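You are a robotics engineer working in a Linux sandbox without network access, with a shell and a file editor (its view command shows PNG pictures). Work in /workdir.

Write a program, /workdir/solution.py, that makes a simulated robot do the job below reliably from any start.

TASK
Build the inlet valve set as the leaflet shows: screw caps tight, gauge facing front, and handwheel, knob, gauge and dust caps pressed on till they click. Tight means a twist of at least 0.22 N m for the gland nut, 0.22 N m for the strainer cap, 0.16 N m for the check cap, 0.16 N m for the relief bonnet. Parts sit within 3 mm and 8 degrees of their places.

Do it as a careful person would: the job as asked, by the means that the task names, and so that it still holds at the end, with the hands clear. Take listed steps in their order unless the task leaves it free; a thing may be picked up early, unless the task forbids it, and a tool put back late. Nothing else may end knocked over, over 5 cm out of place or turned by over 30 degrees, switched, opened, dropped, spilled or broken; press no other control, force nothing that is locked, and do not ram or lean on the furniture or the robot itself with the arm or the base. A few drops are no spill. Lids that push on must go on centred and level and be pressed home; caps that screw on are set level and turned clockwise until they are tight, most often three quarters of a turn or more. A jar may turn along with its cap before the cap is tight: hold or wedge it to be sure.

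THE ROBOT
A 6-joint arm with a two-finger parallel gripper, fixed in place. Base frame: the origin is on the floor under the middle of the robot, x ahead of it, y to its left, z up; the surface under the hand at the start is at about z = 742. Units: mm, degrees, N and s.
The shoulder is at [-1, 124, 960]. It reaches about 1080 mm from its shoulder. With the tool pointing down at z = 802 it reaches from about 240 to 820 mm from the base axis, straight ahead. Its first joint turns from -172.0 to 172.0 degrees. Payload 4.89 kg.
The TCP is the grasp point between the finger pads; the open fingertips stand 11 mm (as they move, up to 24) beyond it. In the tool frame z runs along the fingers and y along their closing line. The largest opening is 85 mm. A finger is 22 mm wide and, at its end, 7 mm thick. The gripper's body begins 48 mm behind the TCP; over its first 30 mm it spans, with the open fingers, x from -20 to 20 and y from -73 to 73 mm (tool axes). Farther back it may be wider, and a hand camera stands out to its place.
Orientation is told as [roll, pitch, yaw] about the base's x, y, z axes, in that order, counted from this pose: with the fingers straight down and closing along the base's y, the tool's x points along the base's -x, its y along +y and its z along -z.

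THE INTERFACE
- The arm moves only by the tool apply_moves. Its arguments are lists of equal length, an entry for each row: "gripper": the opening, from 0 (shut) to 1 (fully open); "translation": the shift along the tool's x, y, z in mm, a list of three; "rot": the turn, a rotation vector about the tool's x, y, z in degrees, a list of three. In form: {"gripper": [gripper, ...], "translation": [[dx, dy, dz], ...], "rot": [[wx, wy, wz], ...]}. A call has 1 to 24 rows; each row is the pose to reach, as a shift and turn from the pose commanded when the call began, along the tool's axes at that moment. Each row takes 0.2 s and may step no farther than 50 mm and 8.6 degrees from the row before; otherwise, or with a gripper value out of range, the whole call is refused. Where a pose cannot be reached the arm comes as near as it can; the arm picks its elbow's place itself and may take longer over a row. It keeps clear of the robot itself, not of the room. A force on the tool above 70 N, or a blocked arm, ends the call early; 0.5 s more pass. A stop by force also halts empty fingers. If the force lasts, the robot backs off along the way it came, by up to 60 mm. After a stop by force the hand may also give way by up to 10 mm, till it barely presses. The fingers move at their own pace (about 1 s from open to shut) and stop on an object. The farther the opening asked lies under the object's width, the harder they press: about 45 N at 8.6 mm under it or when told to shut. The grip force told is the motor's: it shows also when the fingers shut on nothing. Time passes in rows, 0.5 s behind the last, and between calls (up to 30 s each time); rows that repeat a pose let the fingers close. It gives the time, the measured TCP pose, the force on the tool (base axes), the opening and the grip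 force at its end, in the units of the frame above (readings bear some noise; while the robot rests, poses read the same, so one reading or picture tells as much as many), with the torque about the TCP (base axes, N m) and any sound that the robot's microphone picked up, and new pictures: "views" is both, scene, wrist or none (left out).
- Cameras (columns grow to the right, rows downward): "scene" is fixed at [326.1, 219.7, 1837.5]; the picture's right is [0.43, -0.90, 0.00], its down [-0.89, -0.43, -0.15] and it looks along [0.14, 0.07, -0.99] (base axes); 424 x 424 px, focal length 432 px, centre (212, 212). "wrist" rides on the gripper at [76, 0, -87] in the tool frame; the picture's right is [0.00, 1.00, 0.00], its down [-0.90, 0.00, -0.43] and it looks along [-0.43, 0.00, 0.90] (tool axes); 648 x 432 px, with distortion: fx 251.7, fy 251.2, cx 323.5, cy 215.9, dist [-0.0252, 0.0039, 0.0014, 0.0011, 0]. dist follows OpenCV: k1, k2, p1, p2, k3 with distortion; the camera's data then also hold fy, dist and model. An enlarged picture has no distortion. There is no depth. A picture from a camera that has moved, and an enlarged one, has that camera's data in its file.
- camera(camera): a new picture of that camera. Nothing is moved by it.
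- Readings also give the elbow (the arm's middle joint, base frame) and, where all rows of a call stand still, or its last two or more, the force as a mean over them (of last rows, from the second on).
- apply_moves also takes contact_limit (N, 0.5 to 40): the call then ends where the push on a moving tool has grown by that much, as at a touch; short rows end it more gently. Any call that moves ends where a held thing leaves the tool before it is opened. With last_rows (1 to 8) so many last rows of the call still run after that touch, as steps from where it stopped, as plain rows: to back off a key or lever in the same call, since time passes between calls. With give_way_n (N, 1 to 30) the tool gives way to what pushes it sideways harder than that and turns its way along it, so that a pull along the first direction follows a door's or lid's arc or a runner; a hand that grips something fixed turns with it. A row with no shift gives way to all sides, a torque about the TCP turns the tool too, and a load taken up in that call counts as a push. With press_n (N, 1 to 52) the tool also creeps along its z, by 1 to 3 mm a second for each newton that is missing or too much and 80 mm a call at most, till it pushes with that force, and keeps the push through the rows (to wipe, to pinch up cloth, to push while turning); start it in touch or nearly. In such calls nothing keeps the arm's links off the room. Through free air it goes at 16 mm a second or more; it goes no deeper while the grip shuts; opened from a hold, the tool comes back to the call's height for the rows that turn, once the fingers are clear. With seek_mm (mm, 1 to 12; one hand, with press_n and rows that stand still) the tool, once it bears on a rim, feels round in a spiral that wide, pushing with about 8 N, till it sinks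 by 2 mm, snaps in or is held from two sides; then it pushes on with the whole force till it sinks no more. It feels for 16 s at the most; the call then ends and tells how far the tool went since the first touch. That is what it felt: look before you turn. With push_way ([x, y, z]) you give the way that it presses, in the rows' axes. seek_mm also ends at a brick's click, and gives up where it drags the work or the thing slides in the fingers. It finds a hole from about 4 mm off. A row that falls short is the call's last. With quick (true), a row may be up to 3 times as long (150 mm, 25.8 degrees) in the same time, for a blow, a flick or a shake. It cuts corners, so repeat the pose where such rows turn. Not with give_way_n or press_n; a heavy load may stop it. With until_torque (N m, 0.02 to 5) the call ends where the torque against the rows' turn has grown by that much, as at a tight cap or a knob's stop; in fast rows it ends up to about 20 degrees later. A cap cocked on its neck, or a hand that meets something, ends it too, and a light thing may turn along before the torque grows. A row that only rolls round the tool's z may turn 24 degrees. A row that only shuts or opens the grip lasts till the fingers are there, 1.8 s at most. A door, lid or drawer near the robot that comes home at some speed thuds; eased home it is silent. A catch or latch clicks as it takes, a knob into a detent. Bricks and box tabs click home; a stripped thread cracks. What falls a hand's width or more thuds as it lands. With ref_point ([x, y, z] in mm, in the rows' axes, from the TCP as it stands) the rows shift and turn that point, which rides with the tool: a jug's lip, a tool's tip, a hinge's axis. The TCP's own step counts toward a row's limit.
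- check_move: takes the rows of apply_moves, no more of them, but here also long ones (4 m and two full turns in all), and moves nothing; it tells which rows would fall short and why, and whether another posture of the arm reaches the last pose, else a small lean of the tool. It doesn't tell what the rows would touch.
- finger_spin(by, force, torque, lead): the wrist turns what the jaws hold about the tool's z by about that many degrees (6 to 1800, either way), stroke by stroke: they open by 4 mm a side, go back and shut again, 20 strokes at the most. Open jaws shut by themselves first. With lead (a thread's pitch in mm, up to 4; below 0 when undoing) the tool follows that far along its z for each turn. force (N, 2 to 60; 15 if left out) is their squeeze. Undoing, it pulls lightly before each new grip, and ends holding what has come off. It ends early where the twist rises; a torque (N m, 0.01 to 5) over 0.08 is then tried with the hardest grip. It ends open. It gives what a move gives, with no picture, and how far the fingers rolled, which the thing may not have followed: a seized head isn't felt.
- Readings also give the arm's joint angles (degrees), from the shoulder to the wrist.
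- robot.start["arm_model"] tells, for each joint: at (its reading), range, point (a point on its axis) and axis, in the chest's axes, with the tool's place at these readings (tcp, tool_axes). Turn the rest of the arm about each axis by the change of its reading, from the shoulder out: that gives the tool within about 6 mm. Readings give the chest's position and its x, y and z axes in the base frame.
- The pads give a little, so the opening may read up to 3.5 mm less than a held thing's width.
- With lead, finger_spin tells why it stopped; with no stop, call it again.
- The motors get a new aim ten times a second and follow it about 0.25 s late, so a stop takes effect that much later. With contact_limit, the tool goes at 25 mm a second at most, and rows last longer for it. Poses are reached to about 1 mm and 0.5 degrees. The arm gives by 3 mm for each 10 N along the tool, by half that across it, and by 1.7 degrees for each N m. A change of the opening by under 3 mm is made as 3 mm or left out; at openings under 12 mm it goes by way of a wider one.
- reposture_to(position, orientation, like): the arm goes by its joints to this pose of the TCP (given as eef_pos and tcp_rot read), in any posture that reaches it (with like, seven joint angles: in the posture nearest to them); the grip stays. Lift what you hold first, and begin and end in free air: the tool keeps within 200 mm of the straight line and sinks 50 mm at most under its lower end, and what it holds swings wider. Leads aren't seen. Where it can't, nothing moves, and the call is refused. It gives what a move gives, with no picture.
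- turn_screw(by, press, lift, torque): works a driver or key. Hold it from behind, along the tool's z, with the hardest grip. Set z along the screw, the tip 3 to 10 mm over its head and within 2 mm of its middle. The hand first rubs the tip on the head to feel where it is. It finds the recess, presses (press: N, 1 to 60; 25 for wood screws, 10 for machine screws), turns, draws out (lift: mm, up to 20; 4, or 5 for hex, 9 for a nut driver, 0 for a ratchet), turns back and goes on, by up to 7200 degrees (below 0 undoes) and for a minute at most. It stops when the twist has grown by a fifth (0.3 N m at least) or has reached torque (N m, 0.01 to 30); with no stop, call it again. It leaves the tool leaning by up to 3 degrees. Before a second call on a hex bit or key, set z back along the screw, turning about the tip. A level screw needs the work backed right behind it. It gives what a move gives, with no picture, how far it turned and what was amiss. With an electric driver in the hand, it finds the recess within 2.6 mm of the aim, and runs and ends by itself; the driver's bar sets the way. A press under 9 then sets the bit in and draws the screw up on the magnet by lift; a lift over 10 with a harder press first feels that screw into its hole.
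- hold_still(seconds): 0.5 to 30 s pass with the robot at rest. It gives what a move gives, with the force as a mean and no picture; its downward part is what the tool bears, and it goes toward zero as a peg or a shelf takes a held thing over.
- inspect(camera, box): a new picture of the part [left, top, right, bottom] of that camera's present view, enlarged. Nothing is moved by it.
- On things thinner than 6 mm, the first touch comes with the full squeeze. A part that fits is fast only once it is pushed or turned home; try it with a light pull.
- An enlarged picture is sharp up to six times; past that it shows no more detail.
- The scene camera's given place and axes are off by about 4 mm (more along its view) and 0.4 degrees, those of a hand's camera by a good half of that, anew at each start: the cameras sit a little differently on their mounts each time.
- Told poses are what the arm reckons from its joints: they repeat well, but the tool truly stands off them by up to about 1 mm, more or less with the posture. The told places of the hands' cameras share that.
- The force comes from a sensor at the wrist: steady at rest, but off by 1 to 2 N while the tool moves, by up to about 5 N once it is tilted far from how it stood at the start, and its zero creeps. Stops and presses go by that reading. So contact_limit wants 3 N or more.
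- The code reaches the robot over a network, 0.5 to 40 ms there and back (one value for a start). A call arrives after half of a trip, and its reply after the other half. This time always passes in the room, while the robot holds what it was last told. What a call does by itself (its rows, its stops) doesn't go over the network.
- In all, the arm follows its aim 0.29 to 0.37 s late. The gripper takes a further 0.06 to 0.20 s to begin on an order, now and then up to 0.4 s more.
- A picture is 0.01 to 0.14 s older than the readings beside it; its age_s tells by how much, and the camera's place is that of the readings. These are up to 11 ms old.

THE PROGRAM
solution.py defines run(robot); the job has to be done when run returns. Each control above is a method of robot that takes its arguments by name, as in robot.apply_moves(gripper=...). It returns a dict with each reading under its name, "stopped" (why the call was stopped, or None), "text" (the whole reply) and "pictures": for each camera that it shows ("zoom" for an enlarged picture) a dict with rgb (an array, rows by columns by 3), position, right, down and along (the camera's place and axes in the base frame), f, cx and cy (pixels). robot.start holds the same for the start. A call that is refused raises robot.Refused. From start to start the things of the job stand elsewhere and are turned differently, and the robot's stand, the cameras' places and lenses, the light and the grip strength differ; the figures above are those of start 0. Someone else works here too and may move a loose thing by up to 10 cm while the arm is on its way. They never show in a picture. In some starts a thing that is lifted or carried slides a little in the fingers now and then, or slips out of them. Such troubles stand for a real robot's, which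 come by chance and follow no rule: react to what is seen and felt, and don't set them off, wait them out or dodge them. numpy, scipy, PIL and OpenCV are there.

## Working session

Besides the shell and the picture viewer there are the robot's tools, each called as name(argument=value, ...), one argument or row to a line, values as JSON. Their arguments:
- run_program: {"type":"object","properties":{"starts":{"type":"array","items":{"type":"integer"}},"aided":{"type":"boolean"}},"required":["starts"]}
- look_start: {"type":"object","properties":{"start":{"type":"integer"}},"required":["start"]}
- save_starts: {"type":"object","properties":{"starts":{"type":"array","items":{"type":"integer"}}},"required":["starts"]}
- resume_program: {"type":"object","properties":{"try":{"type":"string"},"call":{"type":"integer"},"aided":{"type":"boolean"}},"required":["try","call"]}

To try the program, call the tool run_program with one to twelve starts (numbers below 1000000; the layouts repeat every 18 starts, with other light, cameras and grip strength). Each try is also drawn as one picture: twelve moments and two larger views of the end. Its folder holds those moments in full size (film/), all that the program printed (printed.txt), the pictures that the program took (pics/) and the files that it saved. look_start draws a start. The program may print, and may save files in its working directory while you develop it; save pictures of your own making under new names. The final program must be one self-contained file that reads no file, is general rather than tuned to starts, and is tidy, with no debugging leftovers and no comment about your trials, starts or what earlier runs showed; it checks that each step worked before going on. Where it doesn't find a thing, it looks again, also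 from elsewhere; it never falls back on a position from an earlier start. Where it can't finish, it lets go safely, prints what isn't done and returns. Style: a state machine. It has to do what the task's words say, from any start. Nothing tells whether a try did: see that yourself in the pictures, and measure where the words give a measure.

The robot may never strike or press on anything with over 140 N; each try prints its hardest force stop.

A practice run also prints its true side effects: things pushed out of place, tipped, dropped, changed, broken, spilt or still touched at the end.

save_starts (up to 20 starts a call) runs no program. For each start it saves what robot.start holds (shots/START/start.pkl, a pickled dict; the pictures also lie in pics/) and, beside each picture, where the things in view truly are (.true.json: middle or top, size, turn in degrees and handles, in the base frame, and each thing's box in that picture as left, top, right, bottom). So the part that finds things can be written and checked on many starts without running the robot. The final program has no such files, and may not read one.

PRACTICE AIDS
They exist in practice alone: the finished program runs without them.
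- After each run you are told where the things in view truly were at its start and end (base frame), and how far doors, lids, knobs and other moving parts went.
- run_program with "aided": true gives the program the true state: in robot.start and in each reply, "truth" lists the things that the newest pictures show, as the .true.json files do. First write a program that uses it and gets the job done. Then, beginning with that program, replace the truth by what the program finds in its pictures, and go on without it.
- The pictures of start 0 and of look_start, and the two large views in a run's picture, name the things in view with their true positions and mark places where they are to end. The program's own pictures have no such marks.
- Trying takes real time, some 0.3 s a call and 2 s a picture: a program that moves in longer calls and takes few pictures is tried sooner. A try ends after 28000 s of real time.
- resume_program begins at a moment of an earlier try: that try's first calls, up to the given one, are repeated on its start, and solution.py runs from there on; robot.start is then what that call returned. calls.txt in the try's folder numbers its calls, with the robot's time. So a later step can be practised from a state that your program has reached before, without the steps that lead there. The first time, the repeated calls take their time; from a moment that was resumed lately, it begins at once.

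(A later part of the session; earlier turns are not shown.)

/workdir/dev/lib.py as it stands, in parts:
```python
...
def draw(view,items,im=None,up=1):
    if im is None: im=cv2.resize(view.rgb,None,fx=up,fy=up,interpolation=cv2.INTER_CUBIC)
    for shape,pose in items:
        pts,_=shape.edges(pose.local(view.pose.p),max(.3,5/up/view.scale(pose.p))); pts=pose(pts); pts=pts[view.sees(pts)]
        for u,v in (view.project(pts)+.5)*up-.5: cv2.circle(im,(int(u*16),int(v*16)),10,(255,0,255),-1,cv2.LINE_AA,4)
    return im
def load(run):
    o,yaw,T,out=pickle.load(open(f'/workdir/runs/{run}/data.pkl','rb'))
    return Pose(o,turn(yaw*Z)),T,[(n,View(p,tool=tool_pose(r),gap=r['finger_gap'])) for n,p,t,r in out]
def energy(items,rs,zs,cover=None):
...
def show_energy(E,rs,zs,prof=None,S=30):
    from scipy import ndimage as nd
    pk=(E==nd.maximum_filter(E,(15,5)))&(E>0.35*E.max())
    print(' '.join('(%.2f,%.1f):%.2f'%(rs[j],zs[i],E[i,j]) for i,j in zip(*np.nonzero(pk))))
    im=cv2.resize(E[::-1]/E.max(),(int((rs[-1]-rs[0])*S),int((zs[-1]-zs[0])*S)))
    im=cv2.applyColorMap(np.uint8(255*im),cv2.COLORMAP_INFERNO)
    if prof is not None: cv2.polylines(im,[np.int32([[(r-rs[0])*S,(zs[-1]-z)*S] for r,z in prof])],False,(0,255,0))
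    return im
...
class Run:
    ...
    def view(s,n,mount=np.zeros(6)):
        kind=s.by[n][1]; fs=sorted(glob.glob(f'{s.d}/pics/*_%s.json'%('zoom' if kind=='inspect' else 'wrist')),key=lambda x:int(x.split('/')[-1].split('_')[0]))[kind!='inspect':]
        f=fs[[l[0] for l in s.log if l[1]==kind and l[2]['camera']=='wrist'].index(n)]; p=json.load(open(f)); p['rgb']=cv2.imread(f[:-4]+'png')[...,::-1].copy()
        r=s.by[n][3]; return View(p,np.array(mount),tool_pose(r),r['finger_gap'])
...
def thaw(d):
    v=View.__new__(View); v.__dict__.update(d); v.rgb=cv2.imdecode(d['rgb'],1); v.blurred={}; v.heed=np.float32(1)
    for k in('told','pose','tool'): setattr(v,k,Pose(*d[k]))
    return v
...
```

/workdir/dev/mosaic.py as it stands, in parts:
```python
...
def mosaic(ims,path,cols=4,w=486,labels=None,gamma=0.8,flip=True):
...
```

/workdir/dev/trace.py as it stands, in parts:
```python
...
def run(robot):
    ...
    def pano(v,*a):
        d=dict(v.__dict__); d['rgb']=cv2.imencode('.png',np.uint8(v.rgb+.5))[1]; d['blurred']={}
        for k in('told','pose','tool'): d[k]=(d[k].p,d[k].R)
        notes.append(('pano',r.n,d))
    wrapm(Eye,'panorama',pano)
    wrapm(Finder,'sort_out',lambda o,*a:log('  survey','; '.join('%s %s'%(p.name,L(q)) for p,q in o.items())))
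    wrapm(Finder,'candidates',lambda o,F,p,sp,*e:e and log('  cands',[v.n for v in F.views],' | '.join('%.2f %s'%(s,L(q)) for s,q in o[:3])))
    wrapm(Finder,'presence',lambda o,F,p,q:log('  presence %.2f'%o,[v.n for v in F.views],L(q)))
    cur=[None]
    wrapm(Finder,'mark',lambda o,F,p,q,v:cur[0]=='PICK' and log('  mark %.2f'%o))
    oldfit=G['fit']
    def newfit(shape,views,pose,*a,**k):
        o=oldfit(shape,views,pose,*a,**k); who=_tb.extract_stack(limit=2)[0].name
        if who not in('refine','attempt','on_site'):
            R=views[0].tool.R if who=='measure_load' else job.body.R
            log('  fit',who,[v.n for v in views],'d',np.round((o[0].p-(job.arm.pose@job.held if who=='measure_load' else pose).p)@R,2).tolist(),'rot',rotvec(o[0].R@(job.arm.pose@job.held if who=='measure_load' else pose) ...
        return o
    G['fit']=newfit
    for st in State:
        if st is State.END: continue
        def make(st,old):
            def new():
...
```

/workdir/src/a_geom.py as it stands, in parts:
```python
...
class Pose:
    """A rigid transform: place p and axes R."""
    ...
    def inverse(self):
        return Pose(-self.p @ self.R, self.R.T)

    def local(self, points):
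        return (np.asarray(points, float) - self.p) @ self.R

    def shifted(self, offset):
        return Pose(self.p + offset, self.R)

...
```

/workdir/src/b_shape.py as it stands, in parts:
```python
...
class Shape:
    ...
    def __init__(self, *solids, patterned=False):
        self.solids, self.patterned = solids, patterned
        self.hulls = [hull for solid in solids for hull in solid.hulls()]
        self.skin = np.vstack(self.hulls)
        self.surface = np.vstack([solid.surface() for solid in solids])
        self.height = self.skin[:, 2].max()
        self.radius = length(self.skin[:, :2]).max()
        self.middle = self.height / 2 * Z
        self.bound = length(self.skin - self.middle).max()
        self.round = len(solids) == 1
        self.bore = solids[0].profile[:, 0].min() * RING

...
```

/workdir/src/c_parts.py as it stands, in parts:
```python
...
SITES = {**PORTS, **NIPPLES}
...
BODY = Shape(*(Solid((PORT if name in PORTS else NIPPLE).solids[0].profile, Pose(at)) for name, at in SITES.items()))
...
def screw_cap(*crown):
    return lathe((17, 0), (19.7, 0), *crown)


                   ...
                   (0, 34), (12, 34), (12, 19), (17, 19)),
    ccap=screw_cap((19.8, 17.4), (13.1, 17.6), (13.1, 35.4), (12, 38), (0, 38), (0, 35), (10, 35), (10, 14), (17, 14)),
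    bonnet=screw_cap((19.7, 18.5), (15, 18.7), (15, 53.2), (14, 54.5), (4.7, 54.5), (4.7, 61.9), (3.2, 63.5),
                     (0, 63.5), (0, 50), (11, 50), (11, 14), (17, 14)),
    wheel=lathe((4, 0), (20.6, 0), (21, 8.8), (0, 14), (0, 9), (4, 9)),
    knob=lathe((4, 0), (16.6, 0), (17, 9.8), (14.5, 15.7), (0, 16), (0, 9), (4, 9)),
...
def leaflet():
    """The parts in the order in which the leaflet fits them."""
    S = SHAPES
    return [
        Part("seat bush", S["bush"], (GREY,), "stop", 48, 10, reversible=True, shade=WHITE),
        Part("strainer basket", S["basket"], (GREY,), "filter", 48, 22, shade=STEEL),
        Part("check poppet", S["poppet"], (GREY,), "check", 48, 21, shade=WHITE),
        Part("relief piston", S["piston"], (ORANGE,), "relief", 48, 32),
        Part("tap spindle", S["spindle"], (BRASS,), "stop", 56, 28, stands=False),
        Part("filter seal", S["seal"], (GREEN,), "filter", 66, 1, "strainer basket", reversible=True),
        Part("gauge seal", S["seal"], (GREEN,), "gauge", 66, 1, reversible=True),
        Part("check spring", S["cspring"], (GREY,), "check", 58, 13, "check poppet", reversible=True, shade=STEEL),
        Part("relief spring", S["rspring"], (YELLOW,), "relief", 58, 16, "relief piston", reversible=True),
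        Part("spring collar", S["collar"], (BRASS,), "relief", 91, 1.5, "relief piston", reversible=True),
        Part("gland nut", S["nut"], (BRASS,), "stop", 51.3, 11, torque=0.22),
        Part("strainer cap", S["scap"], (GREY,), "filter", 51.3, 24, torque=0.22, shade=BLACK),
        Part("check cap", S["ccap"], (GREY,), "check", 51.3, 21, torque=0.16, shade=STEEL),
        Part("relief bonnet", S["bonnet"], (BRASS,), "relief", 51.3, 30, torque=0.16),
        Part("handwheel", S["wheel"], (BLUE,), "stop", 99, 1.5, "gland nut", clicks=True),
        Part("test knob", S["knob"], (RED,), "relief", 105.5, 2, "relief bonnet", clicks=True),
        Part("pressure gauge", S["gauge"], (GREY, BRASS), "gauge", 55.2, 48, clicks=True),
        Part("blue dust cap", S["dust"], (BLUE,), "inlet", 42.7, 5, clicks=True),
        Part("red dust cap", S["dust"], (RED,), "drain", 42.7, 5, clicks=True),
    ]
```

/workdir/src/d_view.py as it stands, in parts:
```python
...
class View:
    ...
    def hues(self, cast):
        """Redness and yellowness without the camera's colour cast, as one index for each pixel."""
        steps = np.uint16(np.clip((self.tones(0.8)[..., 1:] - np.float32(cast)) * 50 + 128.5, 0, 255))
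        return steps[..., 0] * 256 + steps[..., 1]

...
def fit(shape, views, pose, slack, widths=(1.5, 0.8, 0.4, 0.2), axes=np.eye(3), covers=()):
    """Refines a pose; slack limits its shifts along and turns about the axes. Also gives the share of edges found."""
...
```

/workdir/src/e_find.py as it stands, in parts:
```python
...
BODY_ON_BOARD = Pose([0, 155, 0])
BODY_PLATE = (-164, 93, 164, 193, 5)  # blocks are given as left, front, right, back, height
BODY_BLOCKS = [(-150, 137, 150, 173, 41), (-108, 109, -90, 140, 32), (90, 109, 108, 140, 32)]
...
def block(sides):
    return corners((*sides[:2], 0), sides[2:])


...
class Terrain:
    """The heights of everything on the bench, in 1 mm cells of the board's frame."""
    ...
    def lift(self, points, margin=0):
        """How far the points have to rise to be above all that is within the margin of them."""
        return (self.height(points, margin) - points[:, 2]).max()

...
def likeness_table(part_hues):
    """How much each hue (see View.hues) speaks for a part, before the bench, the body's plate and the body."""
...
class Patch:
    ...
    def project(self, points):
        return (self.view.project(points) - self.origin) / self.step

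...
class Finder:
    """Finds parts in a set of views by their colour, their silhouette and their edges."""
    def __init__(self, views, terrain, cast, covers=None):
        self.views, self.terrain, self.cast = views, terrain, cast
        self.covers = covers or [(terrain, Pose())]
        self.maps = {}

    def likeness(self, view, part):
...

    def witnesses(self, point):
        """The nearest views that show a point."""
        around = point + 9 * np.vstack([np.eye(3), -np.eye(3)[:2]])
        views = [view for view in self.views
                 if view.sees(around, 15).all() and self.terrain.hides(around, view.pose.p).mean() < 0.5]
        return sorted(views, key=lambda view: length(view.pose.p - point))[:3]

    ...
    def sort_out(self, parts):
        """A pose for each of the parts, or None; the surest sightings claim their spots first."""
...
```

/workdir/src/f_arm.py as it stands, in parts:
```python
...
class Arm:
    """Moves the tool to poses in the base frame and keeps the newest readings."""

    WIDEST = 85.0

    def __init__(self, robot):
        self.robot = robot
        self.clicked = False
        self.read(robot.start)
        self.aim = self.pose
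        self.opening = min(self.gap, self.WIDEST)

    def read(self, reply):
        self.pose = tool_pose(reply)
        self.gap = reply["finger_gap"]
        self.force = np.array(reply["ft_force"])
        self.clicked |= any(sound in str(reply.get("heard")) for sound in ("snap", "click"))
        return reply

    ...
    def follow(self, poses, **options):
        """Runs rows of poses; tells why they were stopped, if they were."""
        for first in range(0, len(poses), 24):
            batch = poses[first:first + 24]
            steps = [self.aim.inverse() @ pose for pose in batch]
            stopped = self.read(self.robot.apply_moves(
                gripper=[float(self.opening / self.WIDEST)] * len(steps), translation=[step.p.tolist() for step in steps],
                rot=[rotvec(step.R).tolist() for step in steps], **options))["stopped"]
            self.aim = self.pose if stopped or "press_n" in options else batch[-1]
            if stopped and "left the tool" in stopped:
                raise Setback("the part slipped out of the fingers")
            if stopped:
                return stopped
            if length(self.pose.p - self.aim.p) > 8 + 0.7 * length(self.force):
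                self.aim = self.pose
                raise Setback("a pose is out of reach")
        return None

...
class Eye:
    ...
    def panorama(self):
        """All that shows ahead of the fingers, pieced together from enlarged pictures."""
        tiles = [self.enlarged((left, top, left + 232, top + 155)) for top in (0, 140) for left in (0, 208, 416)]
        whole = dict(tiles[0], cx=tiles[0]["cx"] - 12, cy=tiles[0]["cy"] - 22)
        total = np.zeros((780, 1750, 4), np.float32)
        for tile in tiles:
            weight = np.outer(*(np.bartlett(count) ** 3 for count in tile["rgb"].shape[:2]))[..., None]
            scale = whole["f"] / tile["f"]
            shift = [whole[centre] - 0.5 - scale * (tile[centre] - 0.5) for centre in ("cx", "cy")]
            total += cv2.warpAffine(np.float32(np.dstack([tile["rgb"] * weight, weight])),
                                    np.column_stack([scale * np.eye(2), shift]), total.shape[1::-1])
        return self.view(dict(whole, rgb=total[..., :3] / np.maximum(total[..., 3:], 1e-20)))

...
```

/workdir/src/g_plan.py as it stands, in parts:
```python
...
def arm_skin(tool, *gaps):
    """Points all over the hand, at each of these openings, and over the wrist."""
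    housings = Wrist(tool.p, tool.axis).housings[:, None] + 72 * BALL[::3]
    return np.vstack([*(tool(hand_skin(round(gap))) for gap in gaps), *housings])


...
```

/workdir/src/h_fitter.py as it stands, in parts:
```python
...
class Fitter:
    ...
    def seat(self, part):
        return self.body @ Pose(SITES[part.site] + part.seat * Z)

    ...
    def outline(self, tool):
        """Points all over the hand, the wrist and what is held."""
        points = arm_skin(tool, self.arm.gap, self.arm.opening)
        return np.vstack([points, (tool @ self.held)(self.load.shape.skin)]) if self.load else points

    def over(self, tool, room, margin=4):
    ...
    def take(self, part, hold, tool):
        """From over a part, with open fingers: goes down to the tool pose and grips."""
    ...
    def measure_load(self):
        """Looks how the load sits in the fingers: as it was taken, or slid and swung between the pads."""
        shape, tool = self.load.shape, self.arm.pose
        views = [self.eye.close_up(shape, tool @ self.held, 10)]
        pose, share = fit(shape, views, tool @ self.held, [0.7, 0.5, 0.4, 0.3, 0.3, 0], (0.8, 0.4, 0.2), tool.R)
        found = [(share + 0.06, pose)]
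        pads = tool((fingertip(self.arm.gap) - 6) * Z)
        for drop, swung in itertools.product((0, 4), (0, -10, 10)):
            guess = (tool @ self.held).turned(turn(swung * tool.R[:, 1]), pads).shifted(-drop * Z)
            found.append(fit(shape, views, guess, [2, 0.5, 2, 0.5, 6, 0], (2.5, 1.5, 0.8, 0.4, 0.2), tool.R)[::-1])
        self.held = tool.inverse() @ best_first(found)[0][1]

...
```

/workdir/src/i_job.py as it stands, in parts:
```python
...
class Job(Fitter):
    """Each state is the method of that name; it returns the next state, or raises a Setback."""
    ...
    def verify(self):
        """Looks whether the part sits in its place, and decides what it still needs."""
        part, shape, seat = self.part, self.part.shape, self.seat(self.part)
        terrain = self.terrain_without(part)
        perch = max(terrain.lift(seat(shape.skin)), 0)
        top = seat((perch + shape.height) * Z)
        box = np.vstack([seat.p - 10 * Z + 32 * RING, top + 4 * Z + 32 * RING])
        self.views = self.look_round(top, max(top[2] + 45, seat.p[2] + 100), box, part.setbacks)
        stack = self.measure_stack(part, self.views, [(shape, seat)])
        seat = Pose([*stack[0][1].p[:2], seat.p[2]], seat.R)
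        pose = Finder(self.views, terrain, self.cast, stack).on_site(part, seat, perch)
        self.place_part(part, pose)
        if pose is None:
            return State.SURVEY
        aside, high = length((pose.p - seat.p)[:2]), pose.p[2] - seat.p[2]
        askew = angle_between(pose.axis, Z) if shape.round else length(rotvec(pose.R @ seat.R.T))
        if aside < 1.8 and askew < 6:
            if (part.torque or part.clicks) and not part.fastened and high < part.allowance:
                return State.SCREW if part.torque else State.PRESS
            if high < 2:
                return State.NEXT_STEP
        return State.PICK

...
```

```bash
cd /workdir && ./tr 012_start0 "== INSERT gland" "== VERIFY" 260 | grep -v measure_load;  ./tr 012_start0 "== SCREW check" "== VERIFY" 260; ./tr 012_start0 "== INSERT relief bonnet" "== VERIFY" 260 | grep -v measure_load; ./tr 012_start0 "== INSERT test" "== NEXT" | grep -v measure_load;  ./tr 012_start0 "== VERIFY hand" "== NEXT" | grep pres; for r in 012_start0 012_start1; do ./tr $r "== FIND" "== SURVEY [hp]" | grep -B1 "== NEXT" | grep NEXT | cut -d' ' -f3- | tr '\n' ';'; echo; done
```

```text
== INSERT gland nut #356 t=554 
 # 357 -132.4 19.4 155.7 34.2 F 0.4 -0.2 -1.2 gap 39.5 36.0 
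 fit measure_stack 359 d 0.04 -0.03 0.0 rot 0. 0. 0. 0.59
 # 360 -131.9 -0.1 92.7 34.2 F 0.4 0.2 -0.6 gap 39.5 35.9 
 # 361 -132.7 0.7 92.7 34.2 F 0.4 0.1 -0.8 gap 39.5 36.5 
 # 362 -132.7 0.7 92.7 34.2 F 0.5 0.5 -0.9 gap 39.5 36.3 
 # 363 cl5 -132.2 0.6 90.1 34.2 F 0.7 0.1 0.3 gap 39.5 35.8 TOUCH
== SCREW gland nut #363 t=565 
 # 364 press_n: 8 until_torque: 0.3 -131.8 0.3 89.7 -55.8 F -1.1 -1.3 6.4 gap 39.5 43.9 
 # 365 -131.8 0.3 89.8 -55.8 F 0.7 0.9 0.2 gap 52.0 0.0 
 # 366 -132.0 0.1 86.0 -55.8 F 1.4 0.3 0.5 gap 52.0 0.0 
 # 367 finge by: 1080 force: 25 torque: 0.31 lead: 1.7 -132.1 -0.2 82.9 -115.6 F 0.4 0.4 0.1 gap 59.5 0.0 fingers rolled: 960.0 strokes: 6
 # 368 finge by: 1080 force: 25 torque: 0.31 lead: 1.7 -132.2 0.1 83.3 85.5 F 0.5 0.0 0.2 gap 59.2 0.0 stopped: the twist at the wrist rose to the torque asked for fingers rolled: 29.0 strokes: 2
 # 369 -132.2 0.1 83.3 85.5 F 0.7 0.3 0.2 gap 52.0 0.0 
 # 370 -132.2 0.1 88.6 85.5 F 0.5 0.5 -0.2 gap 52.0 0.2 
== VERIFY gland nut #370 t=667 -132.2 -0.2 55.7 ax-0.1 0.3 89.7
== SCREW check cap #417 t=824 
 # 418 press_n: 8 until_torque: 0.3 -0.4 -0.4 101.5 -55.5 F -1.7 -1.4 7.3 gap 25.5 34.7 
 # 419 -0.4 -0.4 101.5 -55.5 F 0.6 0.4 1.2 gap 37.5 0.0 
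 # 420 -0.4 -0.3 98.4 -55.7 F 0.5 0.2 0.6 gap 37.5 0.1 
 # 421 -0.4 -0.3 98.4 -55.7 F 0.5 0.3 0.5 gap 37.5 0.1 
 # 422 0.5 -1.5 98.5 -55.7 F 0.4 0.5 0.2 gap 37.5 0.0 
 # 423 finge by: 1080 force: 25 torque: 0.25 lead: 1.7 -0.7 -0.5 95.1 -125.6 F 0.3 0.2 0.7 gap 38.5 0.1 fingers rolled: 970.0 strokes: 6
 # 424 finge by: 1080 force: 25 torque: 0.25 lead: 1.7 -0.6 -1.0 95.3 39.4 F 0.2 1.0 -0.3 gap 38.5 0.1 stopped: the twist at the wrist rose to the torque asked for fingers rolled: 9.0 strokes: 2
 # 425 -0.6 -1.0 95.3 39.4 F 0.2 1.0 -0.2 gap 38.5 0.0 
 # 426 -0.5 -1.1 111.5 39.4 F 0.1 0.2 0.0 gap 38.5 0.0 
== VERIFY check cap #426 t=924 -0.3 -0.8 56.5 ax-0.1 0.3 89.7
== INSERT relief bonnet #458 t=981 
 # 459 66.5 20.7 167.5 33.7 F 0.4 0.8 -1.6 gap 30.0 39.3 
 fit measure_stack 461 d -0.37 -0.14 0.0 rot 0. 0. 0. 0.57
 # 462 65.9 0.8 126.4 33.7 F 0.3 0.1 -1.3 gap 30.0 38.7 
 # 463 65.8 0.7 126.4 33.7 F -0.2 0.7 -1.0 gap 30.0 39.2 
 # 464 64.8 0.1 126.4 33.7 F -0.1 0.2 -1.4 gap 30.0 38.7 
 # 465 cl5 65.3 -0.1 109.3 33.7 F 0.5 -0.3 -2.0 gap 30.0 38.8 TOUCH
== SCREW relief bonnet #465 t=994 
 # 466 press_n: 8 until_torque: 0.3 66.0 -0.4 108.8 -56.3 F -5.9 0.2 7.1 gap 30.0 38.6 
 # 467 65.9 -0.4 108.8 -56.3 F 0.1 0.8 0.6 gap 42.5 0.0 
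 # 468 66.1 0.6 106.5 -56.3 F 0.0 0.4 0.4 gap 42.5 0.0 
 # 469 65.8 -1.9 106.7 -56.3 F 0.3 0.0 0.0 gap 42.5 0.1 
 # 470 64.7 -0.7 106.6 -56.3 F 0.4 0.3 0.3 gap 42.5 0.0 
 # 471 finge by: 1080 force: 25 torque: 0.25 lead: 1.7 65.6 -0.8 103.1 -136.2 F 0.1 0.1 -0.1 gap 45.2 0.1 fingers rolled: 980.0 strokes: 6
 # 472 finge by: 1080 force: 25 torque: 0.25 lead: 1.7 65.5 -0.6 103.3 39.8 F -0.3 0.2 0.0 gap 44.8 0.0 stopped: the twist at the wrist rose to the torque asked for fingers rolled: 1.0 strokes: 2
 # 473 65.5 -0.6 103.3 39.8 F -0.5 0.7 0.0 gap 42.0 0.1 
 # 474 65.4 -0.8 111.4 39.8 F 0.2 0.5 -0.4 gap 42.0 0.0 
== VERIFY relief bonnet #474 t=1096 65.4 -0.9 56.4 ax-0. 0.3 89.7
== INSERT test knob #520 t=1162 
 # 521 66.3 16.6 155.1 34.0 F -0.4 0.6 -0.2 gap 32.8 32.2 
 # 522 66.3 16.6 155.0 34.0 F -0.1 0.7 0.3 gap 32.8 32.3 
 fit measure_stack 524 d -0.19 0.05 0.0 rot 0. 0. 0. 0.60
 fit measure_target 524 d 0.45 -0.13 0.0 rot 0. 0. 0. 0.42
 # 525 66.0 -0.4 133.7 34.0 F 0.1 0.7 0.1 gap 32.8 32.7 
 # 526 64.9 -0.2 133.8 34.0 F 0.6 -0.1 0.0 gap 32.8 32.5 
 # 527 64.9 -0.2 133.8 34.0 F 0.3 -0.1 0.3 gap 32.8 32.4 
 # 528 cl5 65.7 -0.3 132.7 34.0 F 0.6 1.0 0.6 gap 32.8 32.0 TOUCH
== PRESS test knob #528 t=1174 
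 # 529 65.7 -0.2 132.6 34.0 F -0.2 0.5 4.4 gap 32.8 32.3 
 # 530 65.8 0.0 132.6 34.0 F -1.2 0.0 8.9 gap 32.8 32.3 
 # 531 65.7 0.1 132.5 34.0 F -2.3 -0.2 12.6 gap 32.8 32.3 
 # 532 65.7 0.1 132.5 34.0 F -3.6 -0.3 16.6 gap 32.8 32.0 
 # 533 65.7 0.1 132.4 34.0 F -4.7 -0.9 20.9 gap 32.8 32.4 
 # 534 65.7 0.2 132.4 34.0 F -5.8 -0.9 24.8 gap 32.8 32.4 
 # 535 65.5 0.2 131.8 34.0 F -6.8 -1.3 28.5 gap 32.8 32.9 
 # 536 65.5 -0.3 130.4 34.0 F -7.3 -2.4 28.7 gap 32.8 32.4 heard: snap
 # 537 65.4 -0.2 130.4 33.9 F -3.3 -1.0 0.9 gap 32.8 32.2 
 # 538 65.5 -0.3 130.4 33.9 F 0.4 0.4 0.6 gap 45.2 0.0 
 # 539 65.7 0.8 135.3 33.9 F 0.0 0.6 0.1 gap 45.2 0.0 
== VERIFY test knob #539 t=1189 65.7 -0.2 105.4 ax-0.2 -0.2 89.7
 # 540 16.0 10.2 205.2 33.9 F 0.0 0.9 0.1 gap 45.2 0.0 
 # 542 116.2 10.4 205.4 33.9 F 0.6 0.4 0.0 gap 45.2 0.1 
 fit measure_stack 541 543 d -0.2 -0.45 0.0 rot 0. 0. 0. 0.55
 presence 1.78 541 543 65.6 -0.7 106.6 ax-0. 0.3 89.7
 presence 1.78 541 543 65.6 -0.8 106.9 ax-0. 0.7 89.3
 presence 1.78 541 543 65.6 -0.8 106.9 ax-0. 0.7 89.3
== NEXT_STEP test knob #543 t=1193 65.6 -0.7 106.6 ax-0. 0.3 89.7
 presence 1.79 508 510 -132.5 0.1 100.7 ax 0.1 -1.2 88.8
 presence 1.81 508 510 -132.5 0.2 100.8 ax-0.1 -1.9 88.1
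 presence 1.81 508 510 -132.5 0.2 100.8 ax-0.1 -1.9 88.1
seat bush #79 t=125 -132.1 -0.1 48.1 ax 0.2 0.1 89.8;strainer basket #100 t=156 -65.9 -0.2 48.3 ax-0.2 0. 89.8;check poppet #125 t=191 -0.5 0.4 48.1 ax 0.1 0.4 89.6;relief piston #182 t=290 65.5 -0.7 48.2 ax 0. -0. 89.9;tap spindle #225 t=366 -132.6 -0.8 55.9 ax 0.2 0.3 89.6;filter seal #248 t=398 -65.9 -0.1 65.8 ax-0.1 -0.4 89.6;gauge seal #271 t=429 131.8 -0.3 65.5 ax 0.1 0.3 89.7;check spring #295 t=465 -0.5 -0. 58.2 ax-0.3 -0.2 89.6;relief spring #320 t=502 65.4 0.6 58.1 ax 0.1 -0.5 89.5;spring collar #344 t=536 65.7 -1.2 90.8 ax-0.1 0.1 89.8;gland nut #374 t=672 -132.1 0.1 51.6 ax-0.1 0.3 89.6;strainer cap #402 t=802 -66.3 -0.3 51.6 ax-0.2 0.3 89.6;check cap #430 t=928 -0.3 -0.5 52.4 ax-0.3 0.7 89.2;relief bonnet #478 t=1101 65.4 -0.6 51.4 ax 0.1 0.2 89.8;handwheel #510 t=1146 -132.5 0.1 100.7 ax 0.1 -1.2 88.8;test knob #543 t=1193 65.6 -0.7 106.6 ax-0. 0.3 89.7;
seat bush #79 t=126 -131.8 -0.4 48.3 ax-0. 0.1 89.9;strainer basket #104 t=161 -66.3 -0.8 47.9 ax 0.1 -0.1 89.9;check poppet #129 t=197 -0.2 -0. 48.1 ax-0.1 0.2 89.8;relief piston #152 t=230 66.2 0.1 48.3 ax-0.1 -0. 89.9;tap spindle #177 t=264 -131. -0.7 56. ax-0.1 0.2 89.8;filter seal #200 t=296 -66.1 -1.2 65.8 ax 0. 0.5 89.5;gauge seal #223 t=328 132.1 -0.1 65.6 ax-0.2 -0.1 89.8;check spring #245 t=362 -0. -1. 57.9 ax-0. -0.2 89.8;relief spring #268 t=398 65.5 0.7 58.3 ax 0.3 0. 89.7;spring collar #292 t=433 66.4 0.4 90.9 ax 0.1 0.2 89.8;gland nut #324 t=575 -132. -0.2 51.5 ax-0.1 0.3 89.7;strainer cap #352 t=706 -65.8 -0.3 51.2 ax-0.3 0.5 89.5;check cap #380 t=835 0.2 -0.6 52.9 ax-0.4 0.4 89.5;relief bonnet #427 t=997 66.2 -0. 51.6 ax-0. 0.1 89.9;
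```

```bash
cd /workdir && cat >> dev/lib.py <<'EOF'
def melt(x):
    if isinstance(x,tuple) and x and x[0]=='Pose': return Pose(*x[1:])
    if isinstance(x,tuple) and x and x[0]=='arr': return np.array(x[1])
    if isinstance(x,list): return [melt(y) for y in x]
    return x
class Fake: pass
def moments(R,state=None,part=None):
    """(job-like, zoom views in that state) for each entry into a state"""
    S=[n for n in R.notes if n[0]=='state']
    for a,b in zip(S,S[1:]+[(0,10**9)]):
        if state not in (None,a[2]) or part not in (None,a[3]): continue
        j=Job.__new__(Job); j.parts=leaflet(); s=a[4]
        for p,d in zip(j.parts,s['parts']):
            for k,v in d.items(): setattr(p,k,melt(v))
        for k,v in s['job'].items(): setattr(j,k,next(p for p in j.parts if p.name==v[1]) if isinstance(v,tuple) and v and v[0]=='Part' else melt(v))
        j.mount=np.array(s['mount']); j.n=a[1]; j.n1=b[1]; j.state=a[2]
        j.ns=[l[0] for l in R.log if a[1]<l[0]<=b[1] and l[1]=='inspect']
        j.get=lambda j=j:[R.view(n,j.mount) for n in j.ns]
        yield j
EOF
cat > /tmp/t.py <<'EOF'
from dev.lib import *
ims=[]
for name,z in (('check cap',51.4),('handwheel',100)):
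    for run in ('012_start0',):
        R=Run(run)
        for j in moments(R,'VERIFY',name):
            V=j.get(); S=j.part.shape
            pose,sh=fit(S,V,j.body@Pose(SITES[j.part.site]+z*Z),[1,1,0,0,0,0]); ims+=[V[0].rgb,draw(V[1],[(S,pose)])]
        for j in moments(R,'INSERT',name):
            V=j.get(); ims+=[draw(V[0],[(S,V[0].tool@j.held)])]
R=Run('012_start0')
for j in moments(R,'INSERT','pressure gauge'):
    V=j.get(); ims+=[draw(V[0],[(j.part.shape,V[0].tool@j.held)])]
for j in moments(R,'INSERT','tap spindle'):
    V=j.get(); ims+=[draw(V[0],[(j.part.shape,V[0].tool@j.held)]),V[1].rgb]
mosaic(ims,'/tmp/m.png',3,420,None,0.7,True)
EOF
./py /tmp/t.py
```

```text
(no output)
```

View /tmp/m.png

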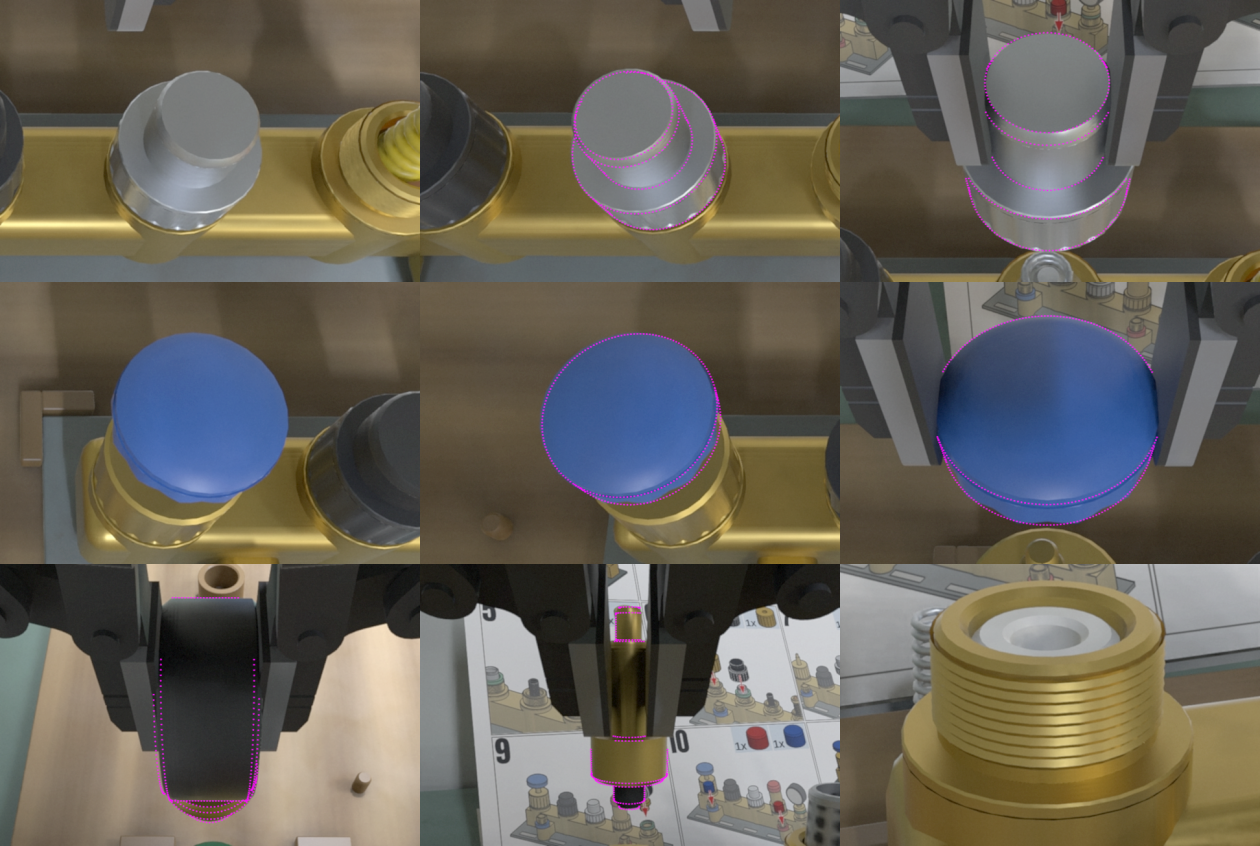

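```bash
cd /workdir && cat > /tmp/t.py <<'EOF'
from dev.lib import *
for name,z in (('check cap',51.4),('handwheel',None)):
    items=[]
    for run in ('012_start0','012_start1'):
        R=Run(run)
        for j in moments(R,'VERIFY',name) if z else ():
            V=j.get(); S=j.part.shape
            pose,sh=fit(S,V,j.body@Pose(SITES[j.part.site]+z*Z),[1,1,0,0,0,0]); items+=[(v,pose) for v in V]
        for j,k in zip(moments(R,'LOCATE',name),moments(R,'PICK',name)):
            V=j.get()+k.get(); S=j.part.shape; print(k.board.local(k.part.pose.p))
            pose,sh=fit(S,V,Pose([*k.part.pose.p[:2],k.board.p[2]]),[1,1,0,0,0,0]); items+=[(v,pose) for v in V]
    rs,zs=np.arange(9,23,.1),np.arange(-2,S.height+3,.1)
    show_energy(energy(items,rs,zs),rs,zs)
for run in ('012_start0','012_start1'):
    print(' '.join('%s %.1f'%(k.part.name[-6:],k.board.local(k.part.pose(k.part.shape.skin))[:,2].min()) for k in moments(Run(run),'PICK')))
EOF
./py /tmp/t.py; ./tr 012_start0 "== INSERT handwheel" "== VERIFY" | grep -v measure_load; ./tr 012_start0 "== PICK relief bonnet" "== LOCATE" | grep -v measure_load | head -18
```

```text
[25.97 -1.98  0.52]
[-28.71 -10.16   0.88]
(20.00,0.0):0.25 (19.80,18.2):0.47 (13.00,37.1):0.31 (12.00,38.7):0.42
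[-344.93  149.98    1.28]
[-345.08  149.77    0.96]
(21.10,9.0):0.61 (20.70,10.1):0.59
t bush -12.0 basket 0.3 poppet 0.2 piston -12.4 piston -1.0 piston 0.3 pindle -12.6 pindle 0.1 r seal 9.4 e seal 8.8 spring 0.1 spring 0.4 collar 8.6 nd nut 0.8 er cap -0.4 ck cap 0.5 bonnet -12.0 bonnet -0.2 dwheel 1.3 t knob -0.3  gauge 2.0
t bush -0.2 basket -0.1 poppet 0.2 piston 0.6 pindle -0.7 r seal 8.4 e seal 8.4 spring 0.3 spring -0.1 collar 8.7 nd nut 0.2 er cap -0.0 ck cap 0.9 bonnet -12.5 bonnet -0.4 dwheel 1.0
== INSERT handwheel #490 t=1119 
 # 491 -131.4 11.8 144.8 34.1 F 0.0 1.1 0.0 gap 40.8 35.1 
 # 492 -131.6 20.7 144.8 34.1 F -0.2 0.6 0.2 gap 40.8 34.3 
 fit measure_stack 494 d -0.41 0.14 0.0 rot 0. 0. 0. 0.61
 fit measure_target 494 d 0.2 -0.89 0.0 rot 0. 0. 0. 0.53
 # 495 -132.6 1.1 126.3 34.1 F 3.1 5.2 2.6 gap 40.8 35.0 
 # 496 -132.6 1.0 126.3 34.1 F 5.8 6.3 2.1 gap 40.8 34.5 
 # 497 -132.6 0.7 126.3 34.1 F 11.9 10.1 1.3 gap 40.8 34.5 
 # 498 cl5 -132.7 0.7 126.2 34.0 F 11.2 9.2 5.6 gap 40.8 34.3 
== PRESS handwheel #498 t=1131 
 # 499 -132.8 0.6 125.6 34.1 F 10.2 9.1 9.3 gap 40.8 34.8 
 # 500 -132.7 0.7 125.5 34.1 F 6.9 7.2 14.2 gap 40.8 34.9 
 # 501 -132.7 0.6 125.4 34.1 F 5.8 6.4 18.5 gap 40.8 35.3 
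 # 502 -132.7 0.6 125.3 34.1 F 5.2 5.9 22.9 gap 40.8 34.7 
 # 503 -132.8 0.9 124.4 34.0 F 5.3 6.9 24.9 gap 40.8 34.4 heard: snap
 # 504 -132.8 0.9 124.4 34.0 F 3.0 2.6 2.3 gap 40.8 34.2 
 # 505 -132.9 -0.1 123.4 34.0 F 0.3 0.1 0.2 gap 52.8 0.0 
 # 506 -133.1 -0.1 127.6 34.0 F 0.2 0.4 -0.1 gap 52.8 0.0 
== VERIFY handwheel #506 t=1142 -132.8 1.3 99. ax 0. -0.9 89.1
== PICK relief bonnet #434 t=934 295.3 -309.9 10. ax57.9 31. -7.7
 # 435 332.6 -287.1 58.0 -24.4 F -2.1 -0.8 0.7 Tz -0.14 gap 44.5 0.0 
 fit pick 436 d -0.05 -0.15 -0.34 rot 0. 0. 0. 0.65
 mark 1.93
 # 437 332.4 -287.1 42.8 -24.4 F -1.8 -1.7 0.4 Tz -0.2 gap 44.5 0.0 
 # 438 332.4 -287.1 42.9 -24.4 F -1.7 -1.3 0.8 Tz -0.18 gap 44.5 0.0 
 # 439 332.2 -288.2 43.3 -24.4 F -1.2 -1.4 0.9 Tz -0.16 gap 44.5 0.0 
 # 440 cl5 332.7 -287.9 15.1 -24.4 F -1.0 -1.1 1.4 Tz -0.12 gap 44.5 0.1 
 # 441 332.5 -287.7 15.3 -24.4 F -1.4 -1.1 1.7 Tz -0.15 gap 28.0 30.7 
 # 442 cl12 332.2 -287.7 26.1 -24.4 F -1.2 -1.3 -1.0 Tz -0.14 gap 28.0 31.0 
== SET_DOWN relief bonnet #442 t=952 
 # 443 302.5 -106.5 56.0 49.1 F -0.5 0.0 0.1 gap 28.0 30.5 
 # 445 302.8 -105.0 49.5 49.1 F -0.5 -0.1 -0.2 gap 28.0 30.2 
 # 446 cl4.0 302.5 -105.4 43.7 49.1 F -0.9 -0.2 1.8 gap 28.0 30.9 TOUCH
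 # 447 302.6 -105.5 43.7 49.1 F -0.4 -0.4 1.6 gap 40.5 0.0 
 # 448 302.8 -105.6 90.0 49.1 F -0.5 -0.3 1.1 gap 40.5 0.1 
== LOCATE relief bonnet #448 t=965 299.7 -95.1 0.9 ax 0.1 0. 89.9
== PICK relief bonnet #452 t=971 299.9 -96.1 -0.2 ax 0. 0. 90.
```

```bash
cd /workdir && cat > dev/edit.py <<'EOF'
def sub(name,*pairs):
    import glob
    p=glob.glob(f'/workdir/src/{name}*')[0] if '/' not in name else name; s=open(p).read()
    for a,b in zip(pairs[::2],pairs[1::2]):
        assert s.count(a)==1,(p,s.count(a),a)
        s=s.replace(a,b)
    open(p,'w').write(s)
def span(name,start,end,new):
    import glob
    p=glob.glob(f'/workdir/src/{name}*')[0]; s=open(p).read()
    assert s.count(start)==1,(p,s.count(start),start)
    a=s.index(start); b=s.index(end,a+1) if end else len(s)
    open(p,'w').write(s[:a]+new+s[b:])
EOF
./py - <<'EOF'
from dev.edit import *
sub('c_','''    ccap=screw_cap((19.8, 17.4), (13.1, 17.6), (13.1, 35.4), (12, 38), (0, 38), (0, 35), (10, 35), (10, 14), (17, 14)),''',
'''    ccap=screw_cap((19.8, 18.2), (13.1, 18.3), (13, 37.1), (12, 38.7), (0, 38.7),
                   (0, 35), (10, 35), (10, 14), (17, 14)),''',
'(21, 8.8), (0, 14)','(21.1, 9), (20.7, 10.1), (0, 14)','"stop", 99, 1.5','"stop", 99.6, 1.5','"relief", 105.5','"relief", 106.5')
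sub('b_','''        self.height = self.skin''','''        self.bulk = np.vstack([self.skin * [share, share, 1] for share in (1, 0.75, 0.5, 0.25, 0)])
        self.height = self.skin''')
sub('h_','''        """Points all over the hand, the wrist and what is held."""
        points = arm_skin(tool, self.arm.gap, self.arm.opening)
        return np.vstack([points, (tool @ self.held)(self.load.shape.skin)]) if self.load else points
''','''        """Points all over the wrist, the hand and its load, or else over all that its fingers can sweep."""
        if self.load:
            return np.vstack([arm_skin(tool, self.arm.gap), (tool @ self.held)(self.load.shape.bulk)])
        return arm_skin(tool, *np.linspace(0, max(self.arm.gap, self.arm.opening), 4))
''',
'found = [(share + 0.06, pose)]','found = [(share + 0.15, pose)]')
sub('f_','''            steps = [self.aim.inverse() @ pose for pose in batch]
''','''            steps, unloaded = [self.aim.inverse() @ pose for pose in batch], self.force
''','''            self.aim = self.pose if stopped or "press_n" in options else batch[-1]
''','''            self.aim = self.pose if stopped else batch[-1]
            if "press_n" in options:
                self.aim = self.pose.shifted(self.GIVE * (unloaded - self.force) * Z)
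''','''    WIDEST = 85.0
''','''    WIDEST = 85.0
    GIVE = 0.45  # mm for each N of a downward push
''')
sub('i_','perch = max(terrain.lift(seat(shape.skin)), 0)','perch = max(terrain.lift(seat(shape.bulk)), 0)')
sub('dev/trace.py','''    cur=[None]
''','''    cur=[None]
    olds=Arm.settle
    def news(s,*g):
        n=r.n; olds(s,*g); notes.append(('settle',n,r.n,g[-1].p))
    Arm.settle=news
''')
EOF
./build
```

```text
(no output)
```

run_program(
  starts=[2,3,4,5,8,11,12,13,15,17],
  aided=true,
)

```text
start 2: the simulator could not run this start; take another

start 3: the simulator could not run this start; take another

start 4: the simulator could not run this start; take another

start 5: the simulator could not run this start; take another

start 8: the simulator could not run this start; take another

start 11: the simulator could not run this start; take another

start 12: the simulator could not run this start; take another

start 13: the simulator could not run this start; take another

start 15: the simulator could not run this start; take another

start 17: the simulator could not run this start; take another
```

```bash
cd /workdir; ls -d runs/01[3-9]* 2>/dev/null; for d in runs/013*; do echo $d; ls $d | tr '\n' ' '; tail -n 2 $d/trace.txt 2>/dev/null | cut -c1-150; done; free -m; df -h /workdir /tmp | cat; ps aux --sort=-rss | head -5 | cut -c1-160
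```

```text
runs/013_start11
runs/013_start12
runs/013_start13
runs/013_start15
runs/013_start17
runs/013_start2
runs/013_start3
runs/013_start4
runs/013_start5
runs/013_start8
runs/013_start11
pics printed.txt solution.py trace.txt    # 47 apply  [126.0, -4.1, 329.7] -28.0 F [0.4, 0.3, 0.3] Tz 0.01 gap 0.0 29.0 
   # 48 apply  [130.1, -4.0, 329.6] -30.5 F [0.6, -0.5, 0.4] Tz 0.0 gap 0.0 30.2 
runs/013_start12
pics printed.txt solution.py trace.txt    # 47 apply  [126.8, -4.7, 330.1] -25.5 F [-0.3, 0.3, -0.2] Tz 0.01 gap 0.0 33.5 
   # 48 apply  [129.9, -5.1, 330.3] -27.5 F [-0.1, 0.7, 0.4] Tz 0.01 gap 0.0 33.2 
runs/013_start13
pics printed.txt solution.py trace.txt    # 47 apply  [126.5, -4.7, 330.1] -51.5 F [-0.3, 0.3, -0.3] Tz -0.01 gap 0.0 29.0 
   # 48 apply  [130.4, -4.9, 330.6] -54.1 F [-0.5, 0.0, -0.2] Tz -0.01 gap 0.0 28.8 
runs/013_start15
pics printed.txt solution.py trace.txt    # 47 apply  [126.2, -4.8, 330.1] -36.5 F [-0.2, -0.1, -0.4] Tz 0.02 gap 0.0 31.6 
   # 48 apply  [130.3, -5.0, 330.2] -39.1 F [-0.2, -0.1, -0.1] Tz 0.03 gap 0.0 31.0 
runs/013_start17
pics printed.txt solution.py trace.txt    # 47 apply  [126.1, -5.0, 330.4] -51.7 F [0.3, -0.4, -0.6] Tz -0.01 gap 0.0 31.0 
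   # 48 apply  [130.2, -5.1, 330.3] -54.2 F [-0.2, -0.7, -0.6] Tz 0.0 gap 0.0 31.8 
runs/013_start2
pics printed.txt solution.py trace.txt    # 47 apply  [126.4, -5.1, 330.1] -70.4 F [-0.6, -0.9, 0.2] Tz 0.0 gap 0.0 29.6 
   # 48 apply  [130.7, -5.5, 330.4] -72.6 F [0.2, -0.6, -0.4] Tz 0.0 gap 0.0 29.1 
runs/013_start3
pics printed.txt solution.py trace.txt    # 47 apply  [126.2, -5.0, 330.1] -46.5 F [-0.4, 0.0, -0.4] Tz 0.03 gap 0.0 31.1 
   # 48 apply  [129.7, -4.4, 330.2] -48.6 F [-0.3, 0.5, -0.1] Tz 0.01 gap 0.0 31.5 
runs/013_start4
pics printed.txt solution.py trace.txt    # 47 apply  [126.8, -5.6, 330.8] -46.0 F [-0.6, 0.2, 0.8] Tz 0.01 gap 0.0 31.9 
   # 48 apply  [129.9, -5.6, 330.7] -48.3 F [-0.5, 0.3, 0.2] Tz 0.01 gap 0.0 31.5 
runs/013_start5
pics printed.txt solution.py trace.txt    # 47 apply  [126.0, -5.1, 329.7] -30.4 F [0.1, -0.8, -0.7] Tz 0.01 gap 0.0 39.1 
   # 48 apply  [130.0, -4.5, 329.4] -32.4 F [0.6, -0.6, 0.1] Tz 0.0 gap 0.0 39.2 
runs/013_start8
pics printed.txt solution.py trace.txt    # 47 apply  [126.5, -5.0, 330.7] -45.2 F [-0.2, 1.2, 0.4] Tz -0.01 gap 0.0 36.4 
   # 48 apply  [129.8, -5.7, 330.8] -47.7 F [-0.4, 0.9, 0.3] Tz 0.0 gap 0.0 36.3 
               total        used        free      shared  buff/cache   available
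Mem:            3984         322        3721          13         131        3662
Swap:              0           0           0
Filesystem      Size  Used Avail Use% Mounted on
/dev/vda        252G  2.8G   79G   4% /
/dev/vda        252G  2.8G   79G   4% /
USER       PID %CPU %MEM    VSZ   RSS TTY      STAT START   TIME COMMAND
root         1  0.3  0.3  68588 14140 ?        S<Ll Jan03   0:44 /process_api --firecracker-init --addr 0.0.0.0:2024 --max-ws-buffer-size 32768 --block-local-co
agent     6413  0.0  0.1   7112  4212 ?        R    00:44   0:00 ps aux --sort=-rss
agent     6415  0.0  0.0   7696  3388 ?        S    00:44   0:00 cut -c1-160
```

```bash
cd /workdir && dmesg 2>/dev/null | grep -i -E "oom|killed" | tail -3; cat > /tmp/t.py <<'EOF'
from dev.lib import *
import resource,cProfile,pstats
cv2.setNumThreads(1)
m=lambda:print('peak MB',resource.getrusage(0).ru_maxrss//1024)
m()
R=Run('012_start0'); V=[thaw(n[2]) for n in R.notes if n[0]=='pano' and n[1]<60]; j=next(moments(R,'LOCATE')); del R
m(); parts=leaflet(); ter=Terrain(j.board,[(BODY,j.body)])
cProfile.run('Finder(V,ter,j.cast).sort_out(parts)','/tmp/prof'); m()
pstats.Stats('/tmp/prof').sort_stats('tottime').print_stats(12)
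EOF
./py /tmp/t.py | grep . | cut -c1-130
```

```text
peak MB 83
peak MB 207
peak MB 530
Mon Jan  4 00:45:59 2027    /tmp/prof
         13627595 function calls (13626443 primitive calls) in 55.137 seconds
   Ordered by: internal time
   List reduced from 274 to 12 due to restriction <12>
   ncalls  tottime  percall  cumtime  percall filename:lineno(function)
    34946   15.565    0.000   15.565    0.000 {matchTemplate}
   605924    6.549    0.000    6.549    0.000 {method 'reduce' of 'numpy.ufunc' objects}
    57020    1.987    0.000    1.987    0.000 {remap}
     9365    1.960    0.000    7.323    0.001 all.py:419(sees)
     6534    1.593    0.000    3.299    0.001 all.py:128(hides)
   100252    1.407    0.000    1.988    0.000 all.py:403(project)
     6534    1.368    0.000    5.113    0.001 all.py:141(edges)
      384    1.201    0.003   26.204    0.068 all.py:768(guesses)
     6534    1.134    0.000    1.300    0.000 all.py:116(contains)
   183917    1.101    0.000    1.135    0.000 all.py:79(local)
     6215    0.977    0.000   16.357    0.003 all.py:443(__init__)
       40    0.807    0.020    0.986    0.025 all.py:398(hues)
```

```bash
cd /workdir && rm -rf runs/013_* && ./py - <<'EOF'
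from dev.edit import *
sub('f_','rgb=total[..., :3] / np.maximum(total[..., 3:], 1e-20)))','rgb=np.uint8(total[..., :3] / np.maximum(total[..., 3:], 1e-20) + 0.5)))')
span('e_','        self.maps = {}\n','    def witnesses','''        self.colours = {view: np.int32(self.backdrop(view)) * 256 ** 2 + view.hues(cast) for view in views}
        self.hues = self.maps = None

    def backdrop(self, view):
        """For each pixel of a view, what is there if no part is: the bench (0), the plate (1) or the body (2)."""
        board, labels = self.terrain.board, np.zeros(view.rgb.shape[:2], np.uint8)
        brass = [*BODY_ON_BOARD(BODY.hulls), *map(block, BODY_BLOCKS)]
        for label, hull in [(1, block(BODY_PLATE))] + [(2, hull) for hull in brass]:
            if view.pose.local(board(hull))[:, 2].min() > 10:
                cv2.fillConvexPoly(labels, cv2.convexHull(np.int32(view.project(board(hull)))), label)
        return labels

    def likeness(self, view, part):
        """For each pixel of a view: how much its hue speaks for the part."""
        if part.hues != self.hues:
            self.hues = part.hues
            self.maps = {view: likeness_table(part.hues).take(colours) for view, colours in self.colours.items()}
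        return self.maps[view]

''')
EOF
./py /tmp/t.py | grep peak; ./build
```

```text
peak MB 84
peak MB 207
peak MB 400
```

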